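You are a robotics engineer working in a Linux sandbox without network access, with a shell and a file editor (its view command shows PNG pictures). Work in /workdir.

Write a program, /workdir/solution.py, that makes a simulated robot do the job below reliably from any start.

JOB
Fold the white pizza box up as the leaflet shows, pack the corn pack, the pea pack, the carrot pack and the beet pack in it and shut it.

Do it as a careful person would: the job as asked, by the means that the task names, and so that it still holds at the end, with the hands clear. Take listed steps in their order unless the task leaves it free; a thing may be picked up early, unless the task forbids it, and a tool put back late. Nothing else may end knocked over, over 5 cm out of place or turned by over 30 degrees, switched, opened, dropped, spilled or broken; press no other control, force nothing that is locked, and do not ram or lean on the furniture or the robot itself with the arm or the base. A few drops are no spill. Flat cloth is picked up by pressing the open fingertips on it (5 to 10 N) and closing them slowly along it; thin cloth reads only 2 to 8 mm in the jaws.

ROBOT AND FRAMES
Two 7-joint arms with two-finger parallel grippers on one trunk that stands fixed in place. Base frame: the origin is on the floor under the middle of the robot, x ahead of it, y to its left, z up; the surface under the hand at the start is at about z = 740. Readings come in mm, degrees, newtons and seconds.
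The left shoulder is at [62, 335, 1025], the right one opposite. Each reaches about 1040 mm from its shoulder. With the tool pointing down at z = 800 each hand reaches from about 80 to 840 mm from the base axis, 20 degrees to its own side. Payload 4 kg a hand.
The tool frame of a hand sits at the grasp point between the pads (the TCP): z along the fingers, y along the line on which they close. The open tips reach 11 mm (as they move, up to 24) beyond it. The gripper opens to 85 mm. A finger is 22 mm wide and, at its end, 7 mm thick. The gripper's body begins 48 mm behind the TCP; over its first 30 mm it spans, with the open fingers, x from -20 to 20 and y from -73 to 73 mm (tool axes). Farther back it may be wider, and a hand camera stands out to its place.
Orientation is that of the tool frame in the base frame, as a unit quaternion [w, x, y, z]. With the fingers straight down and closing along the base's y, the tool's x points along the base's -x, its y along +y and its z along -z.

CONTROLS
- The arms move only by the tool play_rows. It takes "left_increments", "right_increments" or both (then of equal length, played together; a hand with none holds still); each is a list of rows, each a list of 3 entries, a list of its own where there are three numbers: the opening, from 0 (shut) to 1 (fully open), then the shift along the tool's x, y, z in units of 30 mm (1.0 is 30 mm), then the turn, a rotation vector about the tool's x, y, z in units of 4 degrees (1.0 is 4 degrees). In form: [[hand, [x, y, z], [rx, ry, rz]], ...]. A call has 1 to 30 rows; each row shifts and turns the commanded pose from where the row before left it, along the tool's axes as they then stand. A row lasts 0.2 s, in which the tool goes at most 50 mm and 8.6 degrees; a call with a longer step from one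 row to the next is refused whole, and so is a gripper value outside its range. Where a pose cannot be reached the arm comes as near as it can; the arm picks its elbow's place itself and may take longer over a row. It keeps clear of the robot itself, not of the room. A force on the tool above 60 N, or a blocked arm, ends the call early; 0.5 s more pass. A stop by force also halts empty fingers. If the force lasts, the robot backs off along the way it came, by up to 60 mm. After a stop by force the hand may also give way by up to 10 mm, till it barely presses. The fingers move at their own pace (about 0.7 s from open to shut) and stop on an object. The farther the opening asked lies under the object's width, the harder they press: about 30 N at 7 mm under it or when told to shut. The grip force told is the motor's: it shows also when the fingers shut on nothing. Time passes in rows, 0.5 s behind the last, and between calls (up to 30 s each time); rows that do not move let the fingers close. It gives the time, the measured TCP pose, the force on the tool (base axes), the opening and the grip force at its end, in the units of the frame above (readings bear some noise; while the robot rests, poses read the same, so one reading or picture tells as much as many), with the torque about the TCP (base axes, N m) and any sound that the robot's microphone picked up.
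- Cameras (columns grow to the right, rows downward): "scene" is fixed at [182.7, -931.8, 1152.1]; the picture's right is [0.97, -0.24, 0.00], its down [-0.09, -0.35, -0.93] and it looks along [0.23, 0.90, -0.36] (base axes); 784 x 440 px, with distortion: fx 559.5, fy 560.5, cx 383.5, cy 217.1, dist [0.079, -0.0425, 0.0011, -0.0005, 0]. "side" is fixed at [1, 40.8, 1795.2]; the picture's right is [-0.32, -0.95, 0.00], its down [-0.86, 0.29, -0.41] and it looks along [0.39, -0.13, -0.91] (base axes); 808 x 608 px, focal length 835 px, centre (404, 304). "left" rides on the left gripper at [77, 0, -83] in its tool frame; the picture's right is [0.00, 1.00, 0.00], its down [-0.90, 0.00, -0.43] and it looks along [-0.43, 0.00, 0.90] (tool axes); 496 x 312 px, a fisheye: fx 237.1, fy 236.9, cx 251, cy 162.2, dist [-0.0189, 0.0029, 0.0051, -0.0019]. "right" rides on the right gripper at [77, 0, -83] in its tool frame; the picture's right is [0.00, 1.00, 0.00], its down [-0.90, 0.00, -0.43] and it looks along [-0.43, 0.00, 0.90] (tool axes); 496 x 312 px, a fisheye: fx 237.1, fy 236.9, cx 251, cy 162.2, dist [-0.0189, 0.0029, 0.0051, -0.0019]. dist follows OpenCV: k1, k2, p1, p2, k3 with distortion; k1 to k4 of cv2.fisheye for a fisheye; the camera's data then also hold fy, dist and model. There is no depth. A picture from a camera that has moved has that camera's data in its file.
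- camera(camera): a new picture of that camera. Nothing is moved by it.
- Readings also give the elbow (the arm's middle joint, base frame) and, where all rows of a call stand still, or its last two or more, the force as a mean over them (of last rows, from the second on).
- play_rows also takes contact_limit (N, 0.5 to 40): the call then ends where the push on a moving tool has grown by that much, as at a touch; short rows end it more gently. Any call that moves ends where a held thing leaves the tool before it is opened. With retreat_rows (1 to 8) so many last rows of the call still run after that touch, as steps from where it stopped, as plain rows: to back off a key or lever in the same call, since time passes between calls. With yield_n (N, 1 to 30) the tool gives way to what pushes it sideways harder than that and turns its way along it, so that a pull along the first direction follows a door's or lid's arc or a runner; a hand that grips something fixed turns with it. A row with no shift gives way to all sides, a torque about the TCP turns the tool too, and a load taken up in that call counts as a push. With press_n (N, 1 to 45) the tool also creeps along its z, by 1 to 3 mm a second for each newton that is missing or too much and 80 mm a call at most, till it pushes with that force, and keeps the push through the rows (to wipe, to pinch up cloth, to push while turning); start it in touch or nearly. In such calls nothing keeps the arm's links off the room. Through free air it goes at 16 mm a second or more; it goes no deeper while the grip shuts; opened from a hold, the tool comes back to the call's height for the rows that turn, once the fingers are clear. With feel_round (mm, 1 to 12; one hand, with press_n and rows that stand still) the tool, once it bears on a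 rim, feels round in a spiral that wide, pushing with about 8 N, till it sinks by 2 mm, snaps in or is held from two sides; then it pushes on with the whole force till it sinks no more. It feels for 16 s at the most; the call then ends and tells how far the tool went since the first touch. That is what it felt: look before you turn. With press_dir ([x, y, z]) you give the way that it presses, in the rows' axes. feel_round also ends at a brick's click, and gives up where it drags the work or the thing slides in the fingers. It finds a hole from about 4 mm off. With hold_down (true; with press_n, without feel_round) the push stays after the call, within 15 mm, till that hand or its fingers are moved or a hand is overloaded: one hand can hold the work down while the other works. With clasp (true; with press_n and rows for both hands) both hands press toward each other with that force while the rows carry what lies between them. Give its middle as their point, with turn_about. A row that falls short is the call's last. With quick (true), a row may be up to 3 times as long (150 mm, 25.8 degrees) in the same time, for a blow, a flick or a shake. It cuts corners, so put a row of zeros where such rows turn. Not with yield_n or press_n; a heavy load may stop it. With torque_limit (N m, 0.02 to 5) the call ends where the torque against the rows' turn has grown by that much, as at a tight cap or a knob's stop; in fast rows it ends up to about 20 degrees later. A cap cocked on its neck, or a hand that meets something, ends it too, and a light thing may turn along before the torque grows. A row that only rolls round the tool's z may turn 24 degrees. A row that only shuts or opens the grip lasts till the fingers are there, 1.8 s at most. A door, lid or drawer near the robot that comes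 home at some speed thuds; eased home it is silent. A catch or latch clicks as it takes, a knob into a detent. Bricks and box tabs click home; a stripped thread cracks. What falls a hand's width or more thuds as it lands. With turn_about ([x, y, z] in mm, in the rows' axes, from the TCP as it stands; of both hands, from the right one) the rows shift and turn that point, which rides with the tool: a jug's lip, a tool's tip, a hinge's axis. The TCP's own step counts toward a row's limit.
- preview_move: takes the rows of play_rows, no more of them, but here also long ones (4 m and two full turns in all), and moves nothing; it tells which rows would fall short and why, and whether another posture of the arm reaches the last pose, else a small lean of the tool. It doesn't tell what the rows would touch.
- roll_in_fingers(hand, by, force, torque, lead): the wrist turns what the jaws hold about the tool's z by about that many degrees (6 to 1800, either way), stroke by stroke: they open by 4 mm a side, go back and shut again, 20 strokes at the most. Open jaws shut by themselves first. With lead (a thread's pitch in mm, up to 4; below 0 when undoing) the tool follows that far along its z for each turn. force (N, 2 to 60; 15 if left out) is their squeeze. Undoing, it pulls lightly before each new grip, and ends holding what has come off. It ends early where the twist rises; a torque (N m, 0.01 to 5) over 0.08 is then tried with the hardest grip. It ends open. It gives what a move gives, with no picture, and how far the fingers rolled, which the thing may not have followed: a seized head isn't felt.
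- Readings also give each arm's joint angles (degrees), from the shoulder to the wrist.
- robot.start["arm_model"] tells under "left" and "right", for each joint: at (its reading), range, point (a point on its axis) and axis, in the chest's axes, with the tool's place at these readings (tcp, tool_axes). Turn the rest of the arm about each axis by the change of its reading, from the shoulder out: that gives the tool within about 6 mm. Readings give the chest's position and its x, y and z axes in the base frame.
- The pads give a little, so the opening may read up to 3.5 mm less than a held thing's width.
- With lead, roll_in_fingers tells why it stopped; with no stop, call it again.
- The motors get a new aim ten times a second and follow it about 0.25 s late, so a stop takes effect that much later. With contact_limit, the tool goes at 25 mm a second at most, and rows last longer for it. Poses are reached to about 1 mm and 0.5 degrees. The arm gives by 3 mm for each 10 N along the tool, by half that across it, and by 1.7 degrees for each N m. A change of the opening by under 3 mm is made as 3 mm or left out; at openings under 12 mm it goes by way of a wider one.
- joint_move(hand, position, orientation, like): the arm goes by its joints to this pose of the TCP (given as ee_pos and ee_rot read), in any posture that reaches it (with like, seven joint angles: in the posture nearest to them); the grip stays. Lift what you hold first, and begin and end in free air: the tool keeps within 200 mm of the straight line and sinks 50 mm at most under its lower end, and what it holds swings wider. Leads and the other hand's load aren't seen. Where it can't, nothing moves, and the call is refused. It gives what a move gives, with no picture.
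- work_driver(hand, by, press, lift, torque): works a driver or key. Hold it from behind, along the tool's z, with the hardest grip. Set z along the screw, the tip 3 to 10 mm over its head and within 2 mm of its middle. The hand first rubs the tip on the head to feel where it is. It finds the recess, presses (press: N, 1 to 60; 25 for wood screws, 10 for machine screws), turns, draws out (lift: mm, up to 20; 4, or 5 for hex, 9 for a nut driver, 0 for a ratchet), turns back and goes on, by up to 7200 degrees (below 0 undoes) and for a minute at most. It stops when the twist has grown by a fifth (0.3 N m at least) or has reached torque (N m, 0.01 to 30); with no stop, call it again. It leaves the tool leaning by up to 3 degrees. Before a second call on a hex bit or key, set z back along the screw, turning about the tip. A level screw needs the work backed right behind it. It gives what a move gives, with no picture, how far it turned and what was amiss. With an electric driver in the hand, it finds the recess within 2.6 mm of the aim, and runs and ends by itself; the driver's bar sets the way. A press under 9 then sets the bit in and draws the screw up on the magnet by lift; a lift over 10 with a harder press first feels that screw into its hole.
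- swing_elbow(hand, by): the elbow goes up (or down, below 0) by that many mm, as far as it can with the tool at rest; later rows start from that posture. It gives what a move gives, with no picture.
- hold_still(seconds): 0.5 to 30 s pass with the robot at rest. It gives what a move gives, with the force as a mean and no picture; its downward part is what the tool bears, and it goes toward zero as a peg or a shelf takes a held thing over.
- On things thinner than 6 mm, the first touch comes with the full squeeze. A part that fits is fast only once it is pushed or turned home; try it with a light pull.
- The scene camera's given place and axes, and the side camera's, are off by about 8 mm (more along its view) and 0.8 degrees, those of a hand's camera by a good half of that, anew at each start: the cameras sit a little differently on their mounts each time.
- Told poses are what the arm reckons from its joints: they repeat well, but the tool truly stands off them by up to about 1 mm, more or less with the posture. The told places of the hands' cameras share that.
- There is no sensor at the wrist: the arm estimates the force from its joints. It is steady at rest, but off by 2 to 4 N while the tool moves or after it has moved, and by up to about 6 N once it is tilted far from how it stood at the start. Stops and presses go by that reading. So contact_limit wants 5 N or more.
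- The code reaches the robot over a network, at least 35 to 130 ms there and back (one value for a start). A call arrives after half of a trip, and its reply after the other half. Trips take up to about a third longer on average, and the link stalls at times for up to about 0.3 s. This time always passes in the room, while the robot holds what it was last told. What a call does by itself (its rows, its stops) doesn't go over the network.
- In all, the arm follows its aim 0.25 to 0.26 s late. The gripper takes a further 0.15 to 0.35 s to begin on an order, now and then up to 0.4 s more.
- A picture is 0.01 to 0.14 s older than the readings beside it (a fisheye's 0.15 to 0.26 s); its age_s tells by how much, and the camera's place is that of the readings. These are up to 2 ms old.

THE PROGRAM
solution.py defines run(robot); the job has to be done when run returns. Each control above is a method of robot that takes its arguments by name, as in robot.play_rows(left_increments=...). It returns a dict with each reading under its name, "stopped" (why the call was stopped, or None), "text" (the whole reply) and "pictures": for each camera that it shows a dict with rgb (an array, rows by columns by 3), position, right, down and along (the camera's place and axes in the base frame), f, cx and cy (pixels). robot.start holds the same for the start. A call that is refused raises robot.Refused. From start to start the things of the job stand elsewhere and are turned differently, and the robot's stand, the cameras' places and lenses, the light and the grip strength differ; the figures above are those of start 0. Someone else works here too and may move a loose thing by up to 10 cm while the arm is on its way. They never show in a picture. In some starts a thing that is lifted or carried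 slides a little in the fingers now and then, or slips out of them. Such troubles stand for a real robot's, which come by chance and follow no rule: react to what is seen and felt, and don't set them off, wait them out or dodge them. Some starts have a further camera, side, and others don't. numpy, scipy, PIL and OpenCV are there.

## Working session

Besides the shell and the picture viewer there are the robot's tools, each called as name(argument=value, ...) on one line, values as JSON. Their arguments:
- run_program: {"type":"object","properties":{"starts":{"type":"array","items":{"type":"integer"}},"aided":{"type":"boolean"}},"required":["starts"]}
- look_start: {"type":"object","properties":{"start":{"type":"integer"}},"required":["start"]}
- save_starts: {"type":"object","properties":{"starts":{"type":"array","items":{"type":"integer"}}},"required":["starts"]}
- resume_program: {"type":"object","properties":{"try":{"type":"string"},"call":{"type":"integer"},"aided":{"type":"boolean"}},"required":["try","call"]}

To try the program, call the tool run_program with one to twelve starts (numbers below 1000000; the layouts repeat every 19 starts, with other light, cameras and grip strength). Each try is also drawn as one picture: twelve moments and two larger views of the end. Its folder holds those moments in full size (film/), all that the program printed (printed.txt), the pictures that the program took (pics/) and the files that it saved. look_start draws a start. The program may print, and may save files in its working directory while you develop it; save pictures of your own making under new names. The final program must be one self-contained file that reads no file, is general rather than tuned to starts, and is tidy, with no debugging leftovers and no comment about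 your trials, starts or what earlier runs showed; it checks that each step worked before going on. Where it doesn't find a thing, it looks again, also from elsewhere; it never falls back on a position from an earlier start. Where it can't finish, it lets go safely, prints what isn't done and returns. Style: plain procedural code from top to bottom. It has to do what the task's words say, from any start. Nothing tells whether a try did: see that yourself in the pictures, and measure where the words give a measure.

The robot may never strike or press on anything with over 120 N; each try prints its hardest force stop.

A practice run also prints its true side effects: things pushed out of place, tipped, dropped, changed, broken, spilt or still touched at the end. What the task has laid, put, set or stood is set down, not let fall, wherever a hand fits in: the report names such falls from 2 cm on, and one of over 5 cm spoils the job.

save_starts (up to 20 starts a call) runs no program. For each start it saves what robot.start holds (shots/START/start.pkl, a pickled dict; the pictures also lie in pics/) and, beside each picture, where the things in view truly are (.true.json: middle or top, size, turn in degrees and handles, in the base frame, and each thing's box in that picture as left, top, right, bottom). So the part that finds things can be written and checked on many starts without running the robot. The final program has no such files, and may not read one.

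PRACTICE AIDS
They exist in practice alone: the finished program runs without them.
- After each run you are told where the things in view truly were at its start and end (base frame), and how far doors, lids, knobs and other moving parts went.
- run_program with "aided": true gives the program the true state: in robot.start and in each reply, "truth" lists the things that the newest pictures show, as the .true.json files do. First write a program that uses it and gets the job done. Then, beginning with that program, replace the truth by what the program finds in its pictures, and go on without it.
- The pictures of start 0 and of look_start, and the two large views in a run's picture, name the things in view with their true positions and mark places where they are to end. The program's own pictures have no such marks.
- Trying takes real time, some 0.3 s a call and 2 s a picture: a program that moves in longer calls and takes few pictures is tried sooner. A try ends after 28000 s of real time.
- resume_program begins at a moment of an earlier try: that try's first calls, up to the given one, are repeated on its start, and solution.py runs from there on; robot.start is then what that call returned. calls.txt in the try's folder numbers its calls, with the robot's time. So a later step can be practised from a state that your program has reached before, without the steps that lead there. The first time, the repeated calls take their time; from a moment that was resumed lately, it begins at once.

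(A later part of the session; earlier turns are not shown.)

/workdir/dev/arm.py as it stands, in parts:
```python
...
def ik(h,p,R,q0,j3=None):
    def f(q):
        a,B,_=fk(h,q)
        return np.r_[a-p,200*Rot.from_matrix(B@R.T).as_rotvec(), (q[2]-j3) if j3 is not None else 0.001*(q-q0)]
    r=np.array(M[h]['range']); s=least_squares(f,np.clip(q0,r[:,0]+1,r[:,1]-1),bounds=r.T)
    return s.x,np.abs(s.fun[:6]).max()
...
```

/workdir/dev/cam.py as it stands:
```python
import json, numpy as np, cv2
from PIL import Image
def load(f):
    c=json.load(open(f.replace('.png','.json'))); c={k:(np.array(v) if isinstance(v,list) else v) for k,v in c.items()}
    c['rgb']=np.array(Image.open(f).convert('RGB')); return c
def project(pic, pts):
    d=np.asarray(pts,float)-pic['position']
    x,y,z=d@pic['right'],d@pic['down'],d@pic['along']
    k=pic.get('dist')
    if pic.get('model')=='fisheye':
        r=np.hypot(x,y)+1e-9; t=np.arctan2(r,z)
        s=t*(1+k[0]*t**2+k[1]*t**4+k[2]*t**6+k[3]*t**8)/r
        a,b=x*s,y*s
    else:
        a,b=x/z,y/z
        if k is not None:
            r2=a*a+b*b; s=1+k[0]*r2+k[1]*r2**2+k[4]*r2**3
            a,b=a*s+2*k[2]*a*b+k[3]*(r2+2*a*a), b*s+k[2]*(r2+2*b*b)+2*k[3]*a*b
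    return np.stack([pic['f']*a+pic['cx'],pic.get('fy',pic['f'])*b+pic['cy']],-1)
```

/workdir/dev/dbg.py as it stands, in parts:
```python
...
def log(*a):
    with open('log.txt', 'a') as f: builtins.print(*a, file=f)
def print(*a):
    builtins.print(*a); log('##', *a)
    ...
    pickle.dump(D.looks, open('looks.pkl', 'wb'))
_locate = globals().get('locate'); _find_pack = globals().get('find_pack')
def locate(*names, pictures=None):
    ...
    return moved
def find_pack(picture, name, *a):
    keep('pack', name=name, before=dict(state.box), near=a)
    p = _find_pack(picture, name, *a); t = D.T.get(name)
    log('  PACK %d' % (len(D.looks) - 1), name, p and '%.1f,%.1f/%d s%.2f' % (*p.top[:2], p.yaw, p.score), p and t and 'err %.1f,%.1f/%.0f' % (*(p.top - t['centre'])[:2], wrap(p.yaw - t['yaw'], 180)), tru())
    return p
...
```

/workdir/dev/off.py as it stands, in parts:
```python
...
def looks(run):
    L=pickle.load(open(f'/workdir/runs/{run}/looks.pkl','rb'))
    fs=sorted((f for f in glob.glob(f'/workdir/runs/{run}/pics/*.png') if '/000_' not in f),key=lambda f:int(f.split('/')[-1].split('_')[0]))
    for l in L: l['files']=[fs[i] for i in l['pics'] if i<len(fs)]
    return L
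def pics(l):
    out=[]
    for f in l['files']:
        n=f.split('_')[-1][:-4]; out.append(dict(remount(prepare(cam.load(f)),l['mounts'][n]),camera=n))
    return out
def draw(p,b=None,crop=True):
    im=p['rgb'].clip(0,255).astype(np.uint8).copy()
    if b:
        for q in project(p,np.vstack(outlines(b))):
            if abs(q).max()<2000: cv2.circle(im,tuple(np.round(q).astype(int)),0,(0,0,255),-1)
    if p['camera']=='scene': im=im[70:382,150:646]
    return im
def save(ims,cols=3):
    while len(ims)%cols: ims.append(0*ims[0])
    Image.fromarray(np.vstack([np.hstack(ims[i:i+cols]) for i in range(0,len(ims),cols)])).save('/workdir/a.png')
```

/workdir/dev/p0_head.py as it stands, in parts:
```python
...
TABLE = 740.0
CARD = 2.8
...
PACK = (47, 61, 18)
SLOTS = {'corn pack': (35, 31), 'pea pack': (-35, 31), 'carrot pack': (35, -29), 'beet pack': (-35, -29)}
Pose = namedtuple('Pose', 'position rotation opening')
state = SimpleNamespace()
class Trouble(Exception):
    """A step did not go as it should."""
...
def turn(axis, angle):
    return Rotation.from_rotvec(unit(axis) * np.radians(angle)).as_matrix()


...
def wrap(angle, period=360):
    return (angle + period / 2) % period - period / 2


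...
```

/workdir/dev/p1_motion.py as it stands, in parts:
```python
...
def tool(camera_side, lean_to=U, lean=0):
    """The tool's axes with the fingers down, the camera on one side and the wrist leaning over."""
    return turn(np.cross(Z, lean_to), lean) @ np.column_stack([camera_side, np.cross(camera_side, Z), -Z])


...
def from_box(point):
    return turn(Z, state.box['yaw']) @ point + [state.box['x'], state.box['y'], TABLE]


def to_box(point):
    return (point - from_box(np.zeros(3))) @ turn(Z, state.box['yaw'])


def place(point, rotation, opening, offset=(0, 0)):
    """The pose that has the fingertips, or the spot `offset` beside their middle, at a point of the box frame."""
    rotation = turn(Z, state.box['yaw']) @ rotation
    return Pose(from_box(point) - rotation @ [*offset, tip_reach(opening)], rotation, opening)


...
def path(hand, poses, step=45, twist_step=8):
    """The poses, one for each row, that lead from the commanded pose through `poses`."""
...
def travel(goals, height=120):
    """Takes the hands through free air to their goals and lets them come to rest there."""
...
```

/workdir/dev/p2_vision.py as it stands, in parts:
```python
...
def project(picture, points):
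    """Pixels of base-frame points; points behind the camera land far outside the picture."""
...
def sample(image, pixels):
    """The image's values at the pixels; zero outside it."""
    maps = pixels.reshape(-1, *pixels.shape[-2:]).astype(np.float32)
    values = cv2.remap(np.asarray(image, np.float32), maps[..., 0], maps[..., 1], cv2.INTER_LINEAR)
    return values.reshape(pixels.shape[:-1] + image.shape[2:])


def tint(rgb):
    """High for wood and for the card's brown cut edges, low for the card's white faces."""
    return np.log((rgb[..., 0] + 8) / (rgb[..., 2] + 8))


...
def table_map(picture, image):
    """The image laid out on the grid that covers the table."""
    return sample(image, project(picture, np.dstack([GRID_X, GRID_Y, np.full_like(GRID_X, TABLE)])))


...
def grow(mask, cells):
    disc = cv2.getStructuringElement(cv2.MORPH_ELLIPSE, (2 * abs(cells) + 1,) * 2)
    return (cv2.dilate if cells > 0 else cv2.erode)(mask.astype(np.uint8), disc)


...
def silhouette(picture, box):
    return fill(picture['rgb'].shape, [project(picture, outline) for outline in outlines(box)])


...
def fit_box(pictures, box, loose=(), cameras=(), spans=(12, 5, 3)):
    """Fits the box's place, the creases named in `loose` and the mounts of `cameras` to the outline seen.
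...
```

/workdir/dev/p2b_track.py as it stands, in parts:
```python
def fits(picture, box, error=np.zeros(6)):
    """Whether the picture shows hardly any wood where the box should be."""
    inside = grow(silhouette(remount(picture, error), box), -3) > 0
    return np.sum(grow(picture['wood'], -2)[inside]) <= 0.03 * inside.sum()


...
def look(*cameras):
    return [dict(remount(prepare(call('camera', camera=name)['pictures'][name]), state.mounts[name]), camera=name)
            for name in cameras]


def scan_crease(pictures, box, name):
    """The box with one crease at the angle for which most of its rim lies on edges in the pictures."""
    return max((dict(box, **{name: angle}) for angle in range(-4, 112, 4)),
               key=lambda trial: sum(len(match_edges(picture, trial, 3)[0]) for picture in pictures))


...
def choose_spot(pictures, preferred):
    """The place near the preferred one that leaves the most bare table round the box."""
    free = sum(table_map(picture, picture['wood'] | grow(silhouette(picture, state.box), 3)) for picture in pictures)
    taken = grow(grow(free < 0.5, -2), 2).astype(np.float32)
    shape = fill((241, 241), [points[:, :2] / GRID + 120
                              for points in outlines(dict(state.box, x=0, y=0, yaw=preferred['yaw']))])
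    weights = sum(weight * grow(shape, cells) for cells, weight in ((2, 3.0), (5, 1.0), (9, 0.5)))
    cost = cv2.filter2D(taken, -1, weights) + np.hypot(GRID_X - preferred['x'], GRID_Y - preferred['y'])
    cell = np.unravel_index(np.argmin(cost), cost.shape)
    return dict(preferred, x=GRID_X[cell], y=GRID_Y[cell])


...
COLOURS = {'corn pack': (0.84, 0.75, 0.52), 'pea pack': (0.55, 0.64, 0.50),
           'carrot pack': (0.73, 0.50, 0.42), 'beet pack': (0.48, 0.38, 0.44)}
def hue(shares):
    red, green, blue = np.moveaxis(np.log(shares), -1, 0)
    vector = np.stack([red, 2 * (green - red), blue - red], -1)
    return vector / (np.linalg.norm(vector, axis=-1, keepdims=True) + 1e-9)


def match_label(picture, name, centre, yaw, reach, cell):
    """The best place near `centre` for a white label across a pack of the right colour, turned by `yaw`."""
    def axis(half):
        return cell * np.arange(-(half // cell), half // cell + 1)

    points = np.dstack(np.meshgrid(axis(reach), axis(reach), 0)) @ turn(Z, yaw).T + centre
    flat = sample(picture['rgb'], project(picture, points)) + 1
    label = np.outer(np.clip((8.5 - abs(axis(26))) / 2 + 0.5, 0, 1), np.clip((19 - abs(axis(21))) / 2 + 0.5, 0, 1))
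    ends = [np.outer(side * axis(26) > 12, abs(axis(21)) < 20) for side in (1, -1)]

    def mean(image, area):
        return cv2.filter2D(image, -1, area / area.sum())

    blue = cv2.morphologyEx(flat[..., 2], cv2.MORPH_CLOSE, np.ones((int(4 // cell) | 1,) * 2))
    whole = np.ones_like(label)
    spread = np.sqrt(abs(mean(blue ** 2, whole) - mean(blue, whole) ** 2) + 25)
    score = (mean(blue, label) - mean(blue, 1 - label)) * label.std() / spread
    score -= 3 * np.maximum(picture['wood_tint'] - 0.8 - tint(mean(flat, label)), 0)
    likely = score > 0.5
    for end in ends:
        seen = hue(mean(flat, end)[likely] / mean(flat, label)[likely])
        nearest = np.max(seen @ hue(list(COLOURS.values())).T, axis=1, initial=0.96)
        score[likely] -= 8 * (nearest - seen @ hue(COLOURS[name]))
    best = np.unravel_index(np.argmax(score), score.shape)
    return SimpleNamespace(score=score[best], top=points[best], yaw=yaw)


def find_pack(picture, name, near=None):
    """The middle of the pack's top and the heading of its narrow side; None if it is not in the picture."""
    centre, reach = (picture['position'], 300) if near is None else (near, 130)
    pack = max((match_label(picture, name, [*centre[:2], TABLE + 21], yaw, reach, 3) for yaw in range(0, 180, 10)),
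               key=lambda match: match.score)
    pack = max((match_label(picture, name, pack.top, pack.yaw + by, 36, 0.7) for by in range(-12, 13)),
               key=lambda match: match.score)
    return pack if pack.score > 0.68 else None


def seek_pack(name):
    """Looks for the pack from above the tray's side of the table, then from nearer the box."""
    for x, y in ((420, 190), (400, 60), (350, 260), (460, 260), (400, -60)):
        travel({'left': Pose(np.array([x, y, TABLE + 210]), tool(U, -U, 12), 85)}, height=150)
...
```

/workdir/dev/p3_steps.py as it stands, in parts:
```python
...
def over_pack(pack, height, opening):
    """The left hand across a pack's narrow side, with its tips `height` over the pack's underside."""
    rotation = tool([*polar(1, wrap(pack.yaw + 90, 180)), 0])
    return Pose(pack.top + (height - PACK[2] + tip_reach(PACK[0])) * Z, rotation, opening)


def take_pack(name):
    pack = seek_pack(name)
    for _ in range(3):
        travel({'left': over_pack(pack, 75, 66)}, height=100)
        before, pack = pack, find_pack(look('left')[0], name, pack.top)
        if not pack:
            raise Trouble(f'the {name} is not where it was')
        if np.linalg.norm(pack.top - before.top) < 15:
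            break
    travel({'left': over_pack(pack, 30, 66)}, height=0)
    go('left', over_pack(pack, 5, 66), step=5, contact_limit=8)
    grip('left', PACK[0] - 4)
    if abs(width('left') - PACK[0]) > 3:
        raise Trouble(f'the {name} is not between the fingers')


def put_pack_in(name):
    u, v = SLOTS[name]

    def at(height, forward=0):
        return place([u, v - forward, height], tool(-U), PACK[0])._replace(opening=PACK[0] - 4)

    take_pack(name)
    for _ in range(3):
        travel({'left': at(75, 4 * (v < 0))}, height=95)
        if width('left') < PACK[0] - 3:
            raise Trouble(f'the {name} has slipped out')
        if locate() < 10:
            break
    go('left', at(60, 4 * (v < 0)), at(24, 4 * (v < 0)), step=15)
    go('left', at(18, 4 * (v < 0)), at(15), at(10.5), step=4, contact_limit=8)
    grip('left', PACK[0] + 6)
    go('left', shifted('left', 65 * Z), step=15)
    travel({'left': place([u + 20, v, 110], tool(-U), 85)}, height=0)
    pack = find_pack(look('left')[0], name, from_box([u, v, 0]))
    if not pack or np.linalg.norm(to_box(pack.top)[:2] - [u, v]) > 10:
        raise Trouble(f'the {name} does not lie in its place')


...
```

View /workdir/a.png

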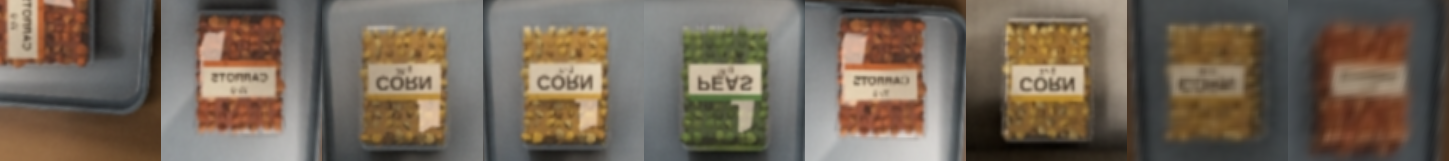

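```bash
cd /workdir && python3 - <<'E'
s=open('dev/p2b_track.py').read()
s=s.replace('''    whole = np.ones_like(label)
''','''    blue = cv2.morphologyEx(blue, cv2.MORPH_OPEN, np.ones((1, int(20 // cell) | 1)))
    whole = np.ones_like(label)
''').replace("    blue = cv2.morphologyEx(flat[..., 2], cv2.MORPH_CLOSE","    # Closing takes out the print on the label, opening the glints on the film.\n    blue = cv2.morphologyEx(flat[..., 2], cv2.MORPH_CLOSE")
s=s.replace('''    score -= 3 * np.maximum(picture['wood_tint'] - 0.8 - tint(mean(flat, label)), 0)
''','''    score -= 4 * np.maximum(picture['wood_tint'] - 0.7 - tint(mean(flat, label)), 0)
    score *= np.outer(abs(axis(reach)) < reach - 27, abs(axis(reach)) < reach - 27)
''').replace("(picture['position'], 300) if near is None else (near, 130)","(picture['position'], 300) if near is None else (near, 150)")
s=s.replace('''    free = sum(table_map(picture, picture['wood'] | grow(silhouette(picture, state.box), 3)) for picture in pictures)
    taken = grow(grow(free < 0.5, -2), 2).astype(np.float32)
''','''    left, right, scene = (table_map(picture, picture['wood'] | grow(silhouette(picture, state.box), 3)) > 0.5
                          for picture in pictures)
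    # The scene camera also sees the table's wooden front, which must not count as part of its top.
    taken = grow(grow((left | right | grow(scene, -7)) == 0, -2), 2).astype(np.float32)
''').replace("((2, 3.0), (5, 1.0), (9, 0.5))","((2, 3.0), (5, 3.0), (8, 0.3))")
open('dev/p2b_track.py','w').write(s)
E
cat > dev/tv3.py <<'E'
exec(open('/workdir/dev/off.py').read())
for run in sys.argv[1:]:
    L=looks(run); o=[]
    for i,l in enumerate(L):
        if l['kind']=='pack':
            p0=pics(l)[-1]; t=l['T'][l['name']]; p=find_pack(p0,l['name'],*l['near'])
            o.append('%d:%.0f/%.0f s%.2f'%(i,np.linalg.norm((p.top-t['centre'])[:2]),wrap(p.yaw-t['yaw'],180),p.score) if p else '%d:none'%i)
        elif l['locked'] and i%2:
            for p in pics(l)[:2]:
                for n in SLOTS:
                    if (q:=find_pack(p,n)) and np.linalg.norm((q.top-l['T'][n]['centre'])[:2])>20 and l['T'][n]['centre'][2]<760: o.append('FALSE %d %s %.2f %s'%(i,n,q.score,q.top[:2].round()))
    print(run,' | '.join(o))
E
python3 dev/tv3.py 036_start5 036_start14; cat > /tmp/t.py <<'E'
exec(open('/workdir/dev/off.py').read())
for run in ('035_start2','035_start3','035_start11','036_start5','036_start9','036_start14'):
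    L=looks(run); o=[]
    for l,y in ((L[0],-130),([l for l in L if l['locked']][0],-45)):
        state.box=l['after']; s=choose_spot(pics(l),dict(x=420,y=y,yaw=180)); o.append((int(s['x']),int(s['y'])))
    print(run,o)
E
python3 /tmp/t.py; cat > /tmp/t.py <<'E'
import sys; sys.path.insert(0,'/workdir/dev')
from arm import *
exec(''.join(open('/workdir/dev/%s.py'%f).read() for f in ('p0_head','p1_motion')))
print(M['right']['range'])
for x in (360,380,400):
  state.box=dict(x=x,y=-130,yaw=180)
  for lt,lean in ((U,0),(-U,10),(-U,20)):
    p=place([120,120,11],tool(V,lt,lean),0); q,e=ik('right',p.position,p.rotation,[0,40,0,130,0,10,-90],0); print(x,lean,q,round(e,1))
E
python3 /tmp/t.py; grep -E "^ *144 " runs/036_start9/calls.txt | cut -c1-300
```

```text
036_start5 44:2/1 s0.81 | 45:1/6 s0.70 | 49:2/0 s0.82 | 50:2/0 s0.79 | 52:1/0 s0.84 | 53:1/1 s0.78 | 54:1/0 s0.78 | 56:1/1 s0.85 | 57:none | 58:2/1 s0.85 | 59:1/0 s0.71 | 60:2/0 s0.84 | 61:1/-1 s0.70 | 63:none | 64:1/1 s0.86 | 65:none | 66:1/1 s0.84 | 67:2/0 s0.70 | 69:none | 70:2/1 s0.86 | 71:none | 73:none | 74:2/0 s0.86 | 75:30/-83 s0.70
036_start14 
035_start2 [(444, -140), (432, -48)]
035_start3 [(420, -128), (420, -44)]
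035_start11 [(412, -156), (416, -52)]
036_start5 [(432, -104), (420, -44)]
036_start9 [(384, -136), (420, -44)]
036_start14 [(452, -84), (432, -44)]
[[-175.0, 175.0], [-126.0, 126.0], [-175.0, 175.0], [2.0, 145.0], [-175.0, 175.0], [-117.0, 117.0], [-175.0, 175.0]]
360 0 [  22.2   27.5   -2.   145.     4.3   12.5 -118.2] 15.7
360 10 [ 18.3  29.5  -0.  142.5 -10.3  17.7 -98.2] 0.0
360 20 [ 15.   34.4  -0.  133.4  -9.6  32.  -95.9] 0.0
380 0 [  20.7   27.6   -1.   145.     2.9   10.  -114.5] 8.4
380 10 [ 17.   30.2  -0.  139.1  -8.4  20.5 -98.9] 0.0
380 20 [ 14.1  35.3   0.  129.8  -8.4  34.7 -96.3] 0.0
400 0 [  19.6   27.9   -0.1  145.     0.3    7.4 -110. ] 0.8
400 10 [ 15.8  31.   -0.  135.7  -6.9  23.1 -99.2] 0.0
400 20 [ 13.3  36.2  -0.  126.3  -7.4  37.3 -96.5] 0.0
144 193.7 s play_rows
```

```bash
cd /workdir && cat > /tmp/t.py <<'E'
exec(open('/workdir/dev/off.py').read())
L=looks('036_start5'); X,Y=np.meshgrid(np.arange(-35,35.1,.7),np.arange(-35,35.1,.7)); A=[]
for i in (45,59,65,71,75,54,52,44):
    l=L[i]; t=l['T'][l['name']]; p=pics(l)[-1]; f=sample(p['rgb'],project(p,np.dstack([X,Y,0*X])@turn(Z,t['yaw']).T+[*t['centre'][:2],761]))
    b=cv2.morphologyEx(f[...,2],cv2.MORPH_CLOSE,np.ones((5,5))); o=cv2.morphologyEx(b,cv2.MORPH_OPEN,np.ones((1,29)))
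    o2=cv2.morphologyEx(cv2.GaussianBlur(f[...,2],(0,0),2),cv2.MORPH_OPEN,np.ones((1,29)))
    A.append(np.vstack([f,*[np.dstack([k*1.5]*3) for k in (b,o,o2)]]))
Image.fromarray(np.hstack(A).clip(0,255).astype(np.uint8)).resize((1212,606)).save('a.png')
E
python3 /tmp/t.py
```

```text
(no output)
```

View /workdir/a.png

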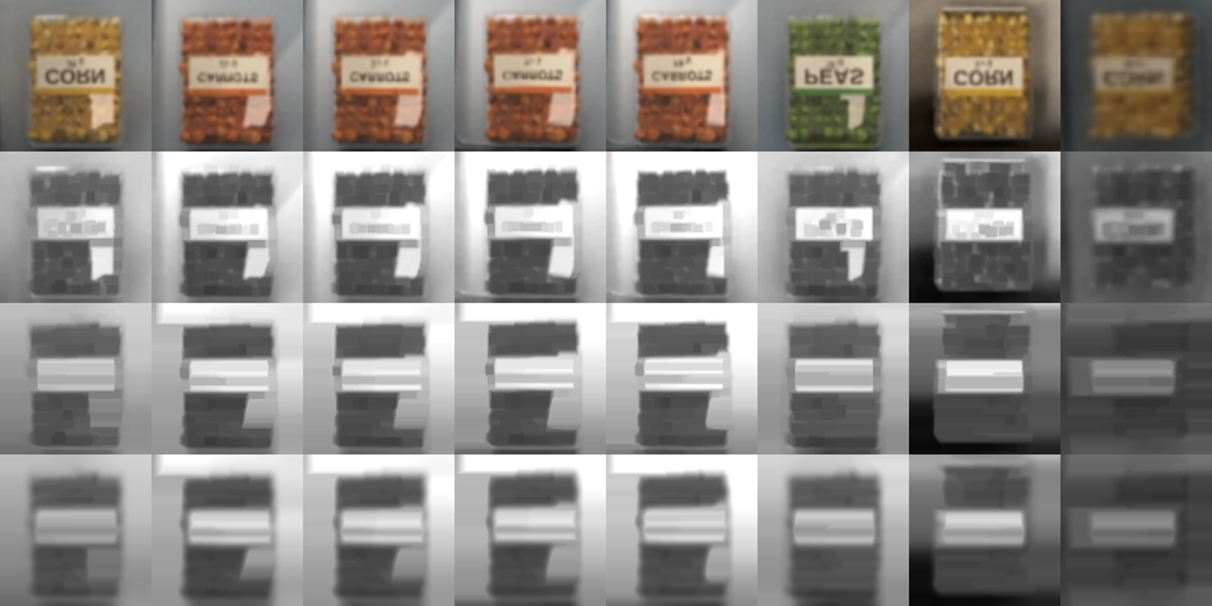

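```bash
cd /workdir && python3 - <<'E'
s=open('dev/p2b_track.py').read()
a=s.index('def match_label')
s=s[:a]+'''def match_label(picture, name, centre, yaw, reach, cell):
    """The best place within `reach` of `centre` for a white label across a pack of the right colour."""
    def axis(half):
        return cell * np.arange(-(half // cell), half // cell + 1)

    def mean(image, area):
        return cv2.filter2D(image, -1, area / area.sum())

    def strip(first, last):
        return mean(flat, np.outer((axis(50) - first) * (axis(50) - last) <= 0, np.ones_like(axis(19))))[likely]

    grid = axis(reach + 50)
    points = np.dstack(np.meshgrid(grid, grid, 0)) @ turn(Z, yaw).T + centre
    flat = sample(picture['rgb'], project(picture, points)) + 1
    label = np.outer(np.clip(4.5 - abs(axis(26)) / 2, 0, 1), np.clip(9.5 - abs(axis(21)) / 2, 0, 1))
    white, whole = mean(flat, label), np.ones_like(label)
    blue = cv2.morphologyEx(flat[..., 2], cv2.MORPH_CLOSE, np.ones((int(4 // cell) | 1,) * 2))
    spread = np.sqrt(abs(mean(blue ** 2, whole) - mean(blue, whole) ** 2) + 25)
    score = (mean(blue, label) - mean(blue, 1 - label)) * label.std() / spread
    score -= 4 * np.maximum(picture['wood_tint'] - 0.7 - tint(white), 0)
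    score *= np.outer(abs(grid) <= reach, abs(grid) <= reach)
    likely = score > 0.4
    for end in (1, -1):
        # Each end has this vegetable's colour rather than another's, and that colour stops with the pack.
        colour, beyond = strip(12 * end, 26 * end), strip(44 * end, 50 * end)
        seen = hue(colour / white[likely])
        nearest = np.max(seen @ hue(list(COLOURS.values())).T, axis=1, initial=0.96)
        score[likely] -= 8 * (nearest - seen @ hue(COLOURS[name]))
        score[likely] -= 3 * np.maximum(0.08 - np.ptp(np.log(colour / beyond), axis=1), 0)
    best = np.unravel_index(np.argmax(score), score.shape)
    return SimpleNamespace(score=score[best], top=points[best], yaw=yaw)


def refine_pack(picture, name, pack, least=0.5):
    """The middle of the pack's top and the heading of its narrow side; None if it is not about there."""
    pack = max((match_label(picture, name, pack.top, pack.yaw + by, 10, 0.7) for by in range(-12, 13)),
               key=lambda match: match.score)
    return pack if pack.score > least else None


def find_pack(picture, name):
    centre = [*picture['position'][:2], TABLE + CARD + PACK[2]]
    pack = max((match_label(picture, name, centre, yaw, 270, 3) for yaw in range(0, 180, 10)),
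               key=lambda match: match.score)
    return refine_pack(picture, name, pack, 0.73)


def seek_pack(name):
    """Looks for the pack from one place after another, first on the side away from the lid."""
    for x, y in ((410, 200), (340, 230), (400, 50), (460, 260), (400, -80)):
        travel({'left': Pose(np.array([x, y, TABLE + 210]), tool(U, -U, 5), 85)}, height=150)
        pack = find_pack(look('left')[0], name)
        if pack:
            return pack
    raise Trouble(f'the {name} is not to be seen')
'''
open('dev/p2b_track.py','w').write(s)
s=open('dev/p3_steps.py').read()
a=s.index('def take_pack'); b=s.index("    travel({'left': over_pack(pack, 30, 66)}")
s=s[:a]+'''def take_pack(name):
    for _ in range(3):
        pack = seek_pack(name)
        travel({'left': over_pack(pack, 75, 66)}, height=100)
        pack = refine_pack(look('left')[0], name, pack)
        if pack:
            break
    else:
        raise Trouble(f'the {name} is not where it seemed to be')
'''+s[b:]
s=s.replace('''    pack = find_pack(look('left')[0], name, from_box([u, v, 0]))
    if not pack or np.linalg.norm(to_box(pack.top)[:2] - [u, v]) > 10:''','''    slot = SimpleNamespace(top=from_box([u, v, CARD + PACK[2]]), yaw=state.box['yaw'] + 90)
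    if not refine_pack(look('left')[0], name, slot):''')
open('dev/p3_steps.py','w').write(s)
s=open('dev/dbg.py').read()
s=s.replace("globals().get('find_pack')","refine_pack").replace("def find_pack(picture, name, *a):","def refine_pack(picture, name, *a):")
open('dev/dbg.py','w').write(s)
E
sed -i "s/p=find_pack(p0,l\['name'\],\*l\['near'\])/p=find_pack(p0,l['name'])/; 1a _r=refine_pack; refine_pack=lambda a,b,c,d=0:_r(a,b,c,.58)" dev/tv3.py; time python3 dev/tv3.py 036_start5 036_start14 035_start2
```

```text
Still running in the background as job /tmp/bash_jobs.1000/72d8757cf501 (pid 5437).
```

```bash
kill -- -$(cat /tmp/bash_jobs.1000/72d8757cf501/pid); cd /workdir; cat > /tmp/t.py <<'E'
exec(open('/workdir/dev/off.py').read())
L=looks('036_start5'); p=pics(L[44])[-1]
t=time.time(); m=match_label(p,'corn pack',[400,200,761],0,270,3); print(time.time()-t)
t=time.time(); m=match_label(p,'corn pack',m.top,0,10,.7); print(time.time()-t)
E
python3 /tmp/t.py; sed -i "s/l\['locked'\] and i%2/l['locked'] and i%5==0/" dev/tv3.py; timeout 400 python3 -u dev/tv3.py 036_start5 036_start14
```

```text
0.02775287628173828
0.027736663818359375
036_start5 44:1/0 s0.80 | 45:2/0 s0.62 | 49:2/0 s0.82 | 50:2/1 s0.73 | 52:1/2 s0.85 | 53:1/0 s0.81 | 54:2/0 s0.74 | 56:1/1 s0.88 | 57:none | 58:1/0 s0.83 | 59:2/0 s0.67 | 60:1/1 s0.86 | 61:1/0 s0.66 | 63:none | 64:1/0 s0.84 | 65:2/0 s0.63 | 66:1/0 s0.87 | 67:1/0 s0.65 | 69:none | 70:1/1 s0.85 | 71:3/-2 s0.62 | 73:none | 74:1/-1 s0.84 | 75:2/-1 s0.65
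036_start14 FALSE 30 beet pack 0.59 [617.  20.]bash: kill: (-5437) - No such process
```

```bash
cd /workdir; cat /tmp/bash_jobs.1000/72d8757cf501/stdout | tr '|' '\n' | grep FALSE | awk '{print $5}' | sort -n | tail -3; sed -i 's/refine_pack(picture, name, pack, 0.73)/refine_pack(picture, name, pack, 0.7)/' dev/p2b_track.py; ./lg 14 | grep -A26 -m1 'raise_back_wall:26' | cut -c1-130 | grep -v 'overview\|let_go'; cat > /tmp/t.py <<'E'
exec(open('/workdir/dev/off.py').read())
L=looks('036_start14'); i=[i for i,l in enumerate(L) if 'after' not in l][0]; l=L[i]; P=pics(l); state.locked=True
b=l['before']; loose=['back wall','lid','flap']; pr=lambda b:print([round(b[k],1) for k in ['x','y','yaw']+loose]); pr(b)
b=fit_box(P,b,loose,spans=(16,6))[0]; pr(b); b=scan_crease(P,b,'back wall'); pr(b); b=fit_box(P,b,loose,spans=(6,3))[0]; pr(b); print([fits(p,b) for p in P])
t=fit_box(P,dict(l['truth'],**{'back wall':34}),loose)[0]; pr(t); print([fits(p,t) for p in P])
save([draw(p,t) for p in P])
E
python3 /tmp/t.py
```

```text
0.59
0.59
0.59
400 562s raise_back_wall:26 R tip -1,148,209 F -1,1,-0 w2.9 WT=90 LID=37 FLAP=52 box=419,-50/178 
401 564s raise_back_wall:27 R tip -1,264,134 F -0,0,1 w2.9 LID=20 FLAP=55 
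402 566s raise_back_wall:28 R tip -0,264,135 F -1,-0,1 w31.9 LID=16 
403 568s raise_back_wall:29 R tip -0,340,190 F -0,-0,-1 w85.3  
  LOOK 45 418.6,-50.5/178.1 moved 2.6 BW:13  err -0.4,-0.5/0.1  (0.4s) 
407 573s raise_back_wall:34 R tip -0,333,63 F -0,-0,1 w0.0 LID=15 
408 580s raise_back_wall:37 R tip 0,14,173 F -1,0,0 w0.0 LID=35 
409 582s raise_back_wall:37 R tip 0,14,173 F -0,0,0 w0.0  
410 586s raise_back_wall:38 R tip -0,331,140 F -1,-1,0 w0.0 LID=17 
411 591s tries:3 R tip -2,338,169 F 0,0,-0 w85.3  
## Setback: the box does not look as it should
## Setback: the box does not look as it should
## Setback: the box does not look as it should
[np.float64(418.6), np.float64(-50.5), np.float64(178.1), np.float64(13.0), 17, np.float64(55.0)]
[np.float64(419.1), np.float64(-49.7), np.float64(177.7), np.float64(37.9), np.float64(-11.9), np.float64(55.3)]
[np.float64(419.1), np.float64(-49.7), np.float64(177.7), 52, np.float64(-11.9), np.float64(55.3)]
[np.float64(419.5), np.float64(-47.6), np.float64(178.0), np.float64(48.3), np.float64(-3.3), np.float64(28.7)]
[np.True_, np.False_, np.False_]
[np.float64(418.8), np.float64(-51.4), np.float64(178.0), np.float64(40.5), np.float64(16.9), np.float64(51.4)]
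[np.True_, np.False_, np.False_]
```

View /workdir/a.png

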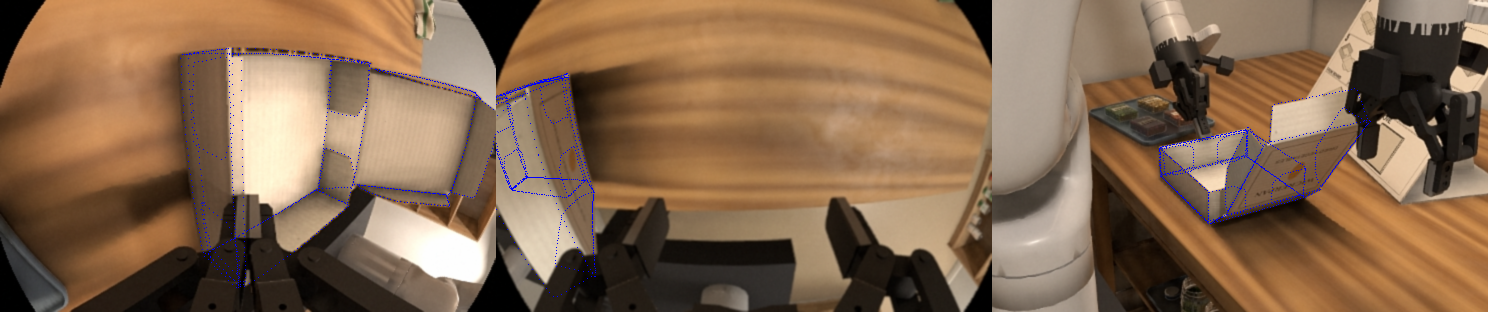

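```bash
cd /workdir && wc -l dev/p*.py dev/dbg.py && cat mk lg
```

```text
  115 dev/p0_head.py
  166 dev/p1_motion.py
  175 dev/p2_vision.py
  128 dev/p2b_track.py
  458 dev/p3_steps.py
   70 dev/dbg.py
 1112 total
#!/bin/bash
# ./mk -> dev build with logging ; ./mk final -> clean ; ./mk extra.py -> dev + extra
cd /workdir/dev; cat p0_head.py p1_motion.py p2_vision.py p2b_track.py p3_steps.py > ../solution.py
[ "$1" = final ] || cat dbg.py $1 >> ../solution.py
cd ..; python3 -c "exec(open('solution.py').read())"; wc -l solution.py
#!/bin/bash
# ./lg START [grep-pattern]  -> log of last run on that start
cd /workdir/runs; grep -E "${2:-.}" $(ls -d *_start$1 | tail -1)/log.txt | cut -c1-200
```

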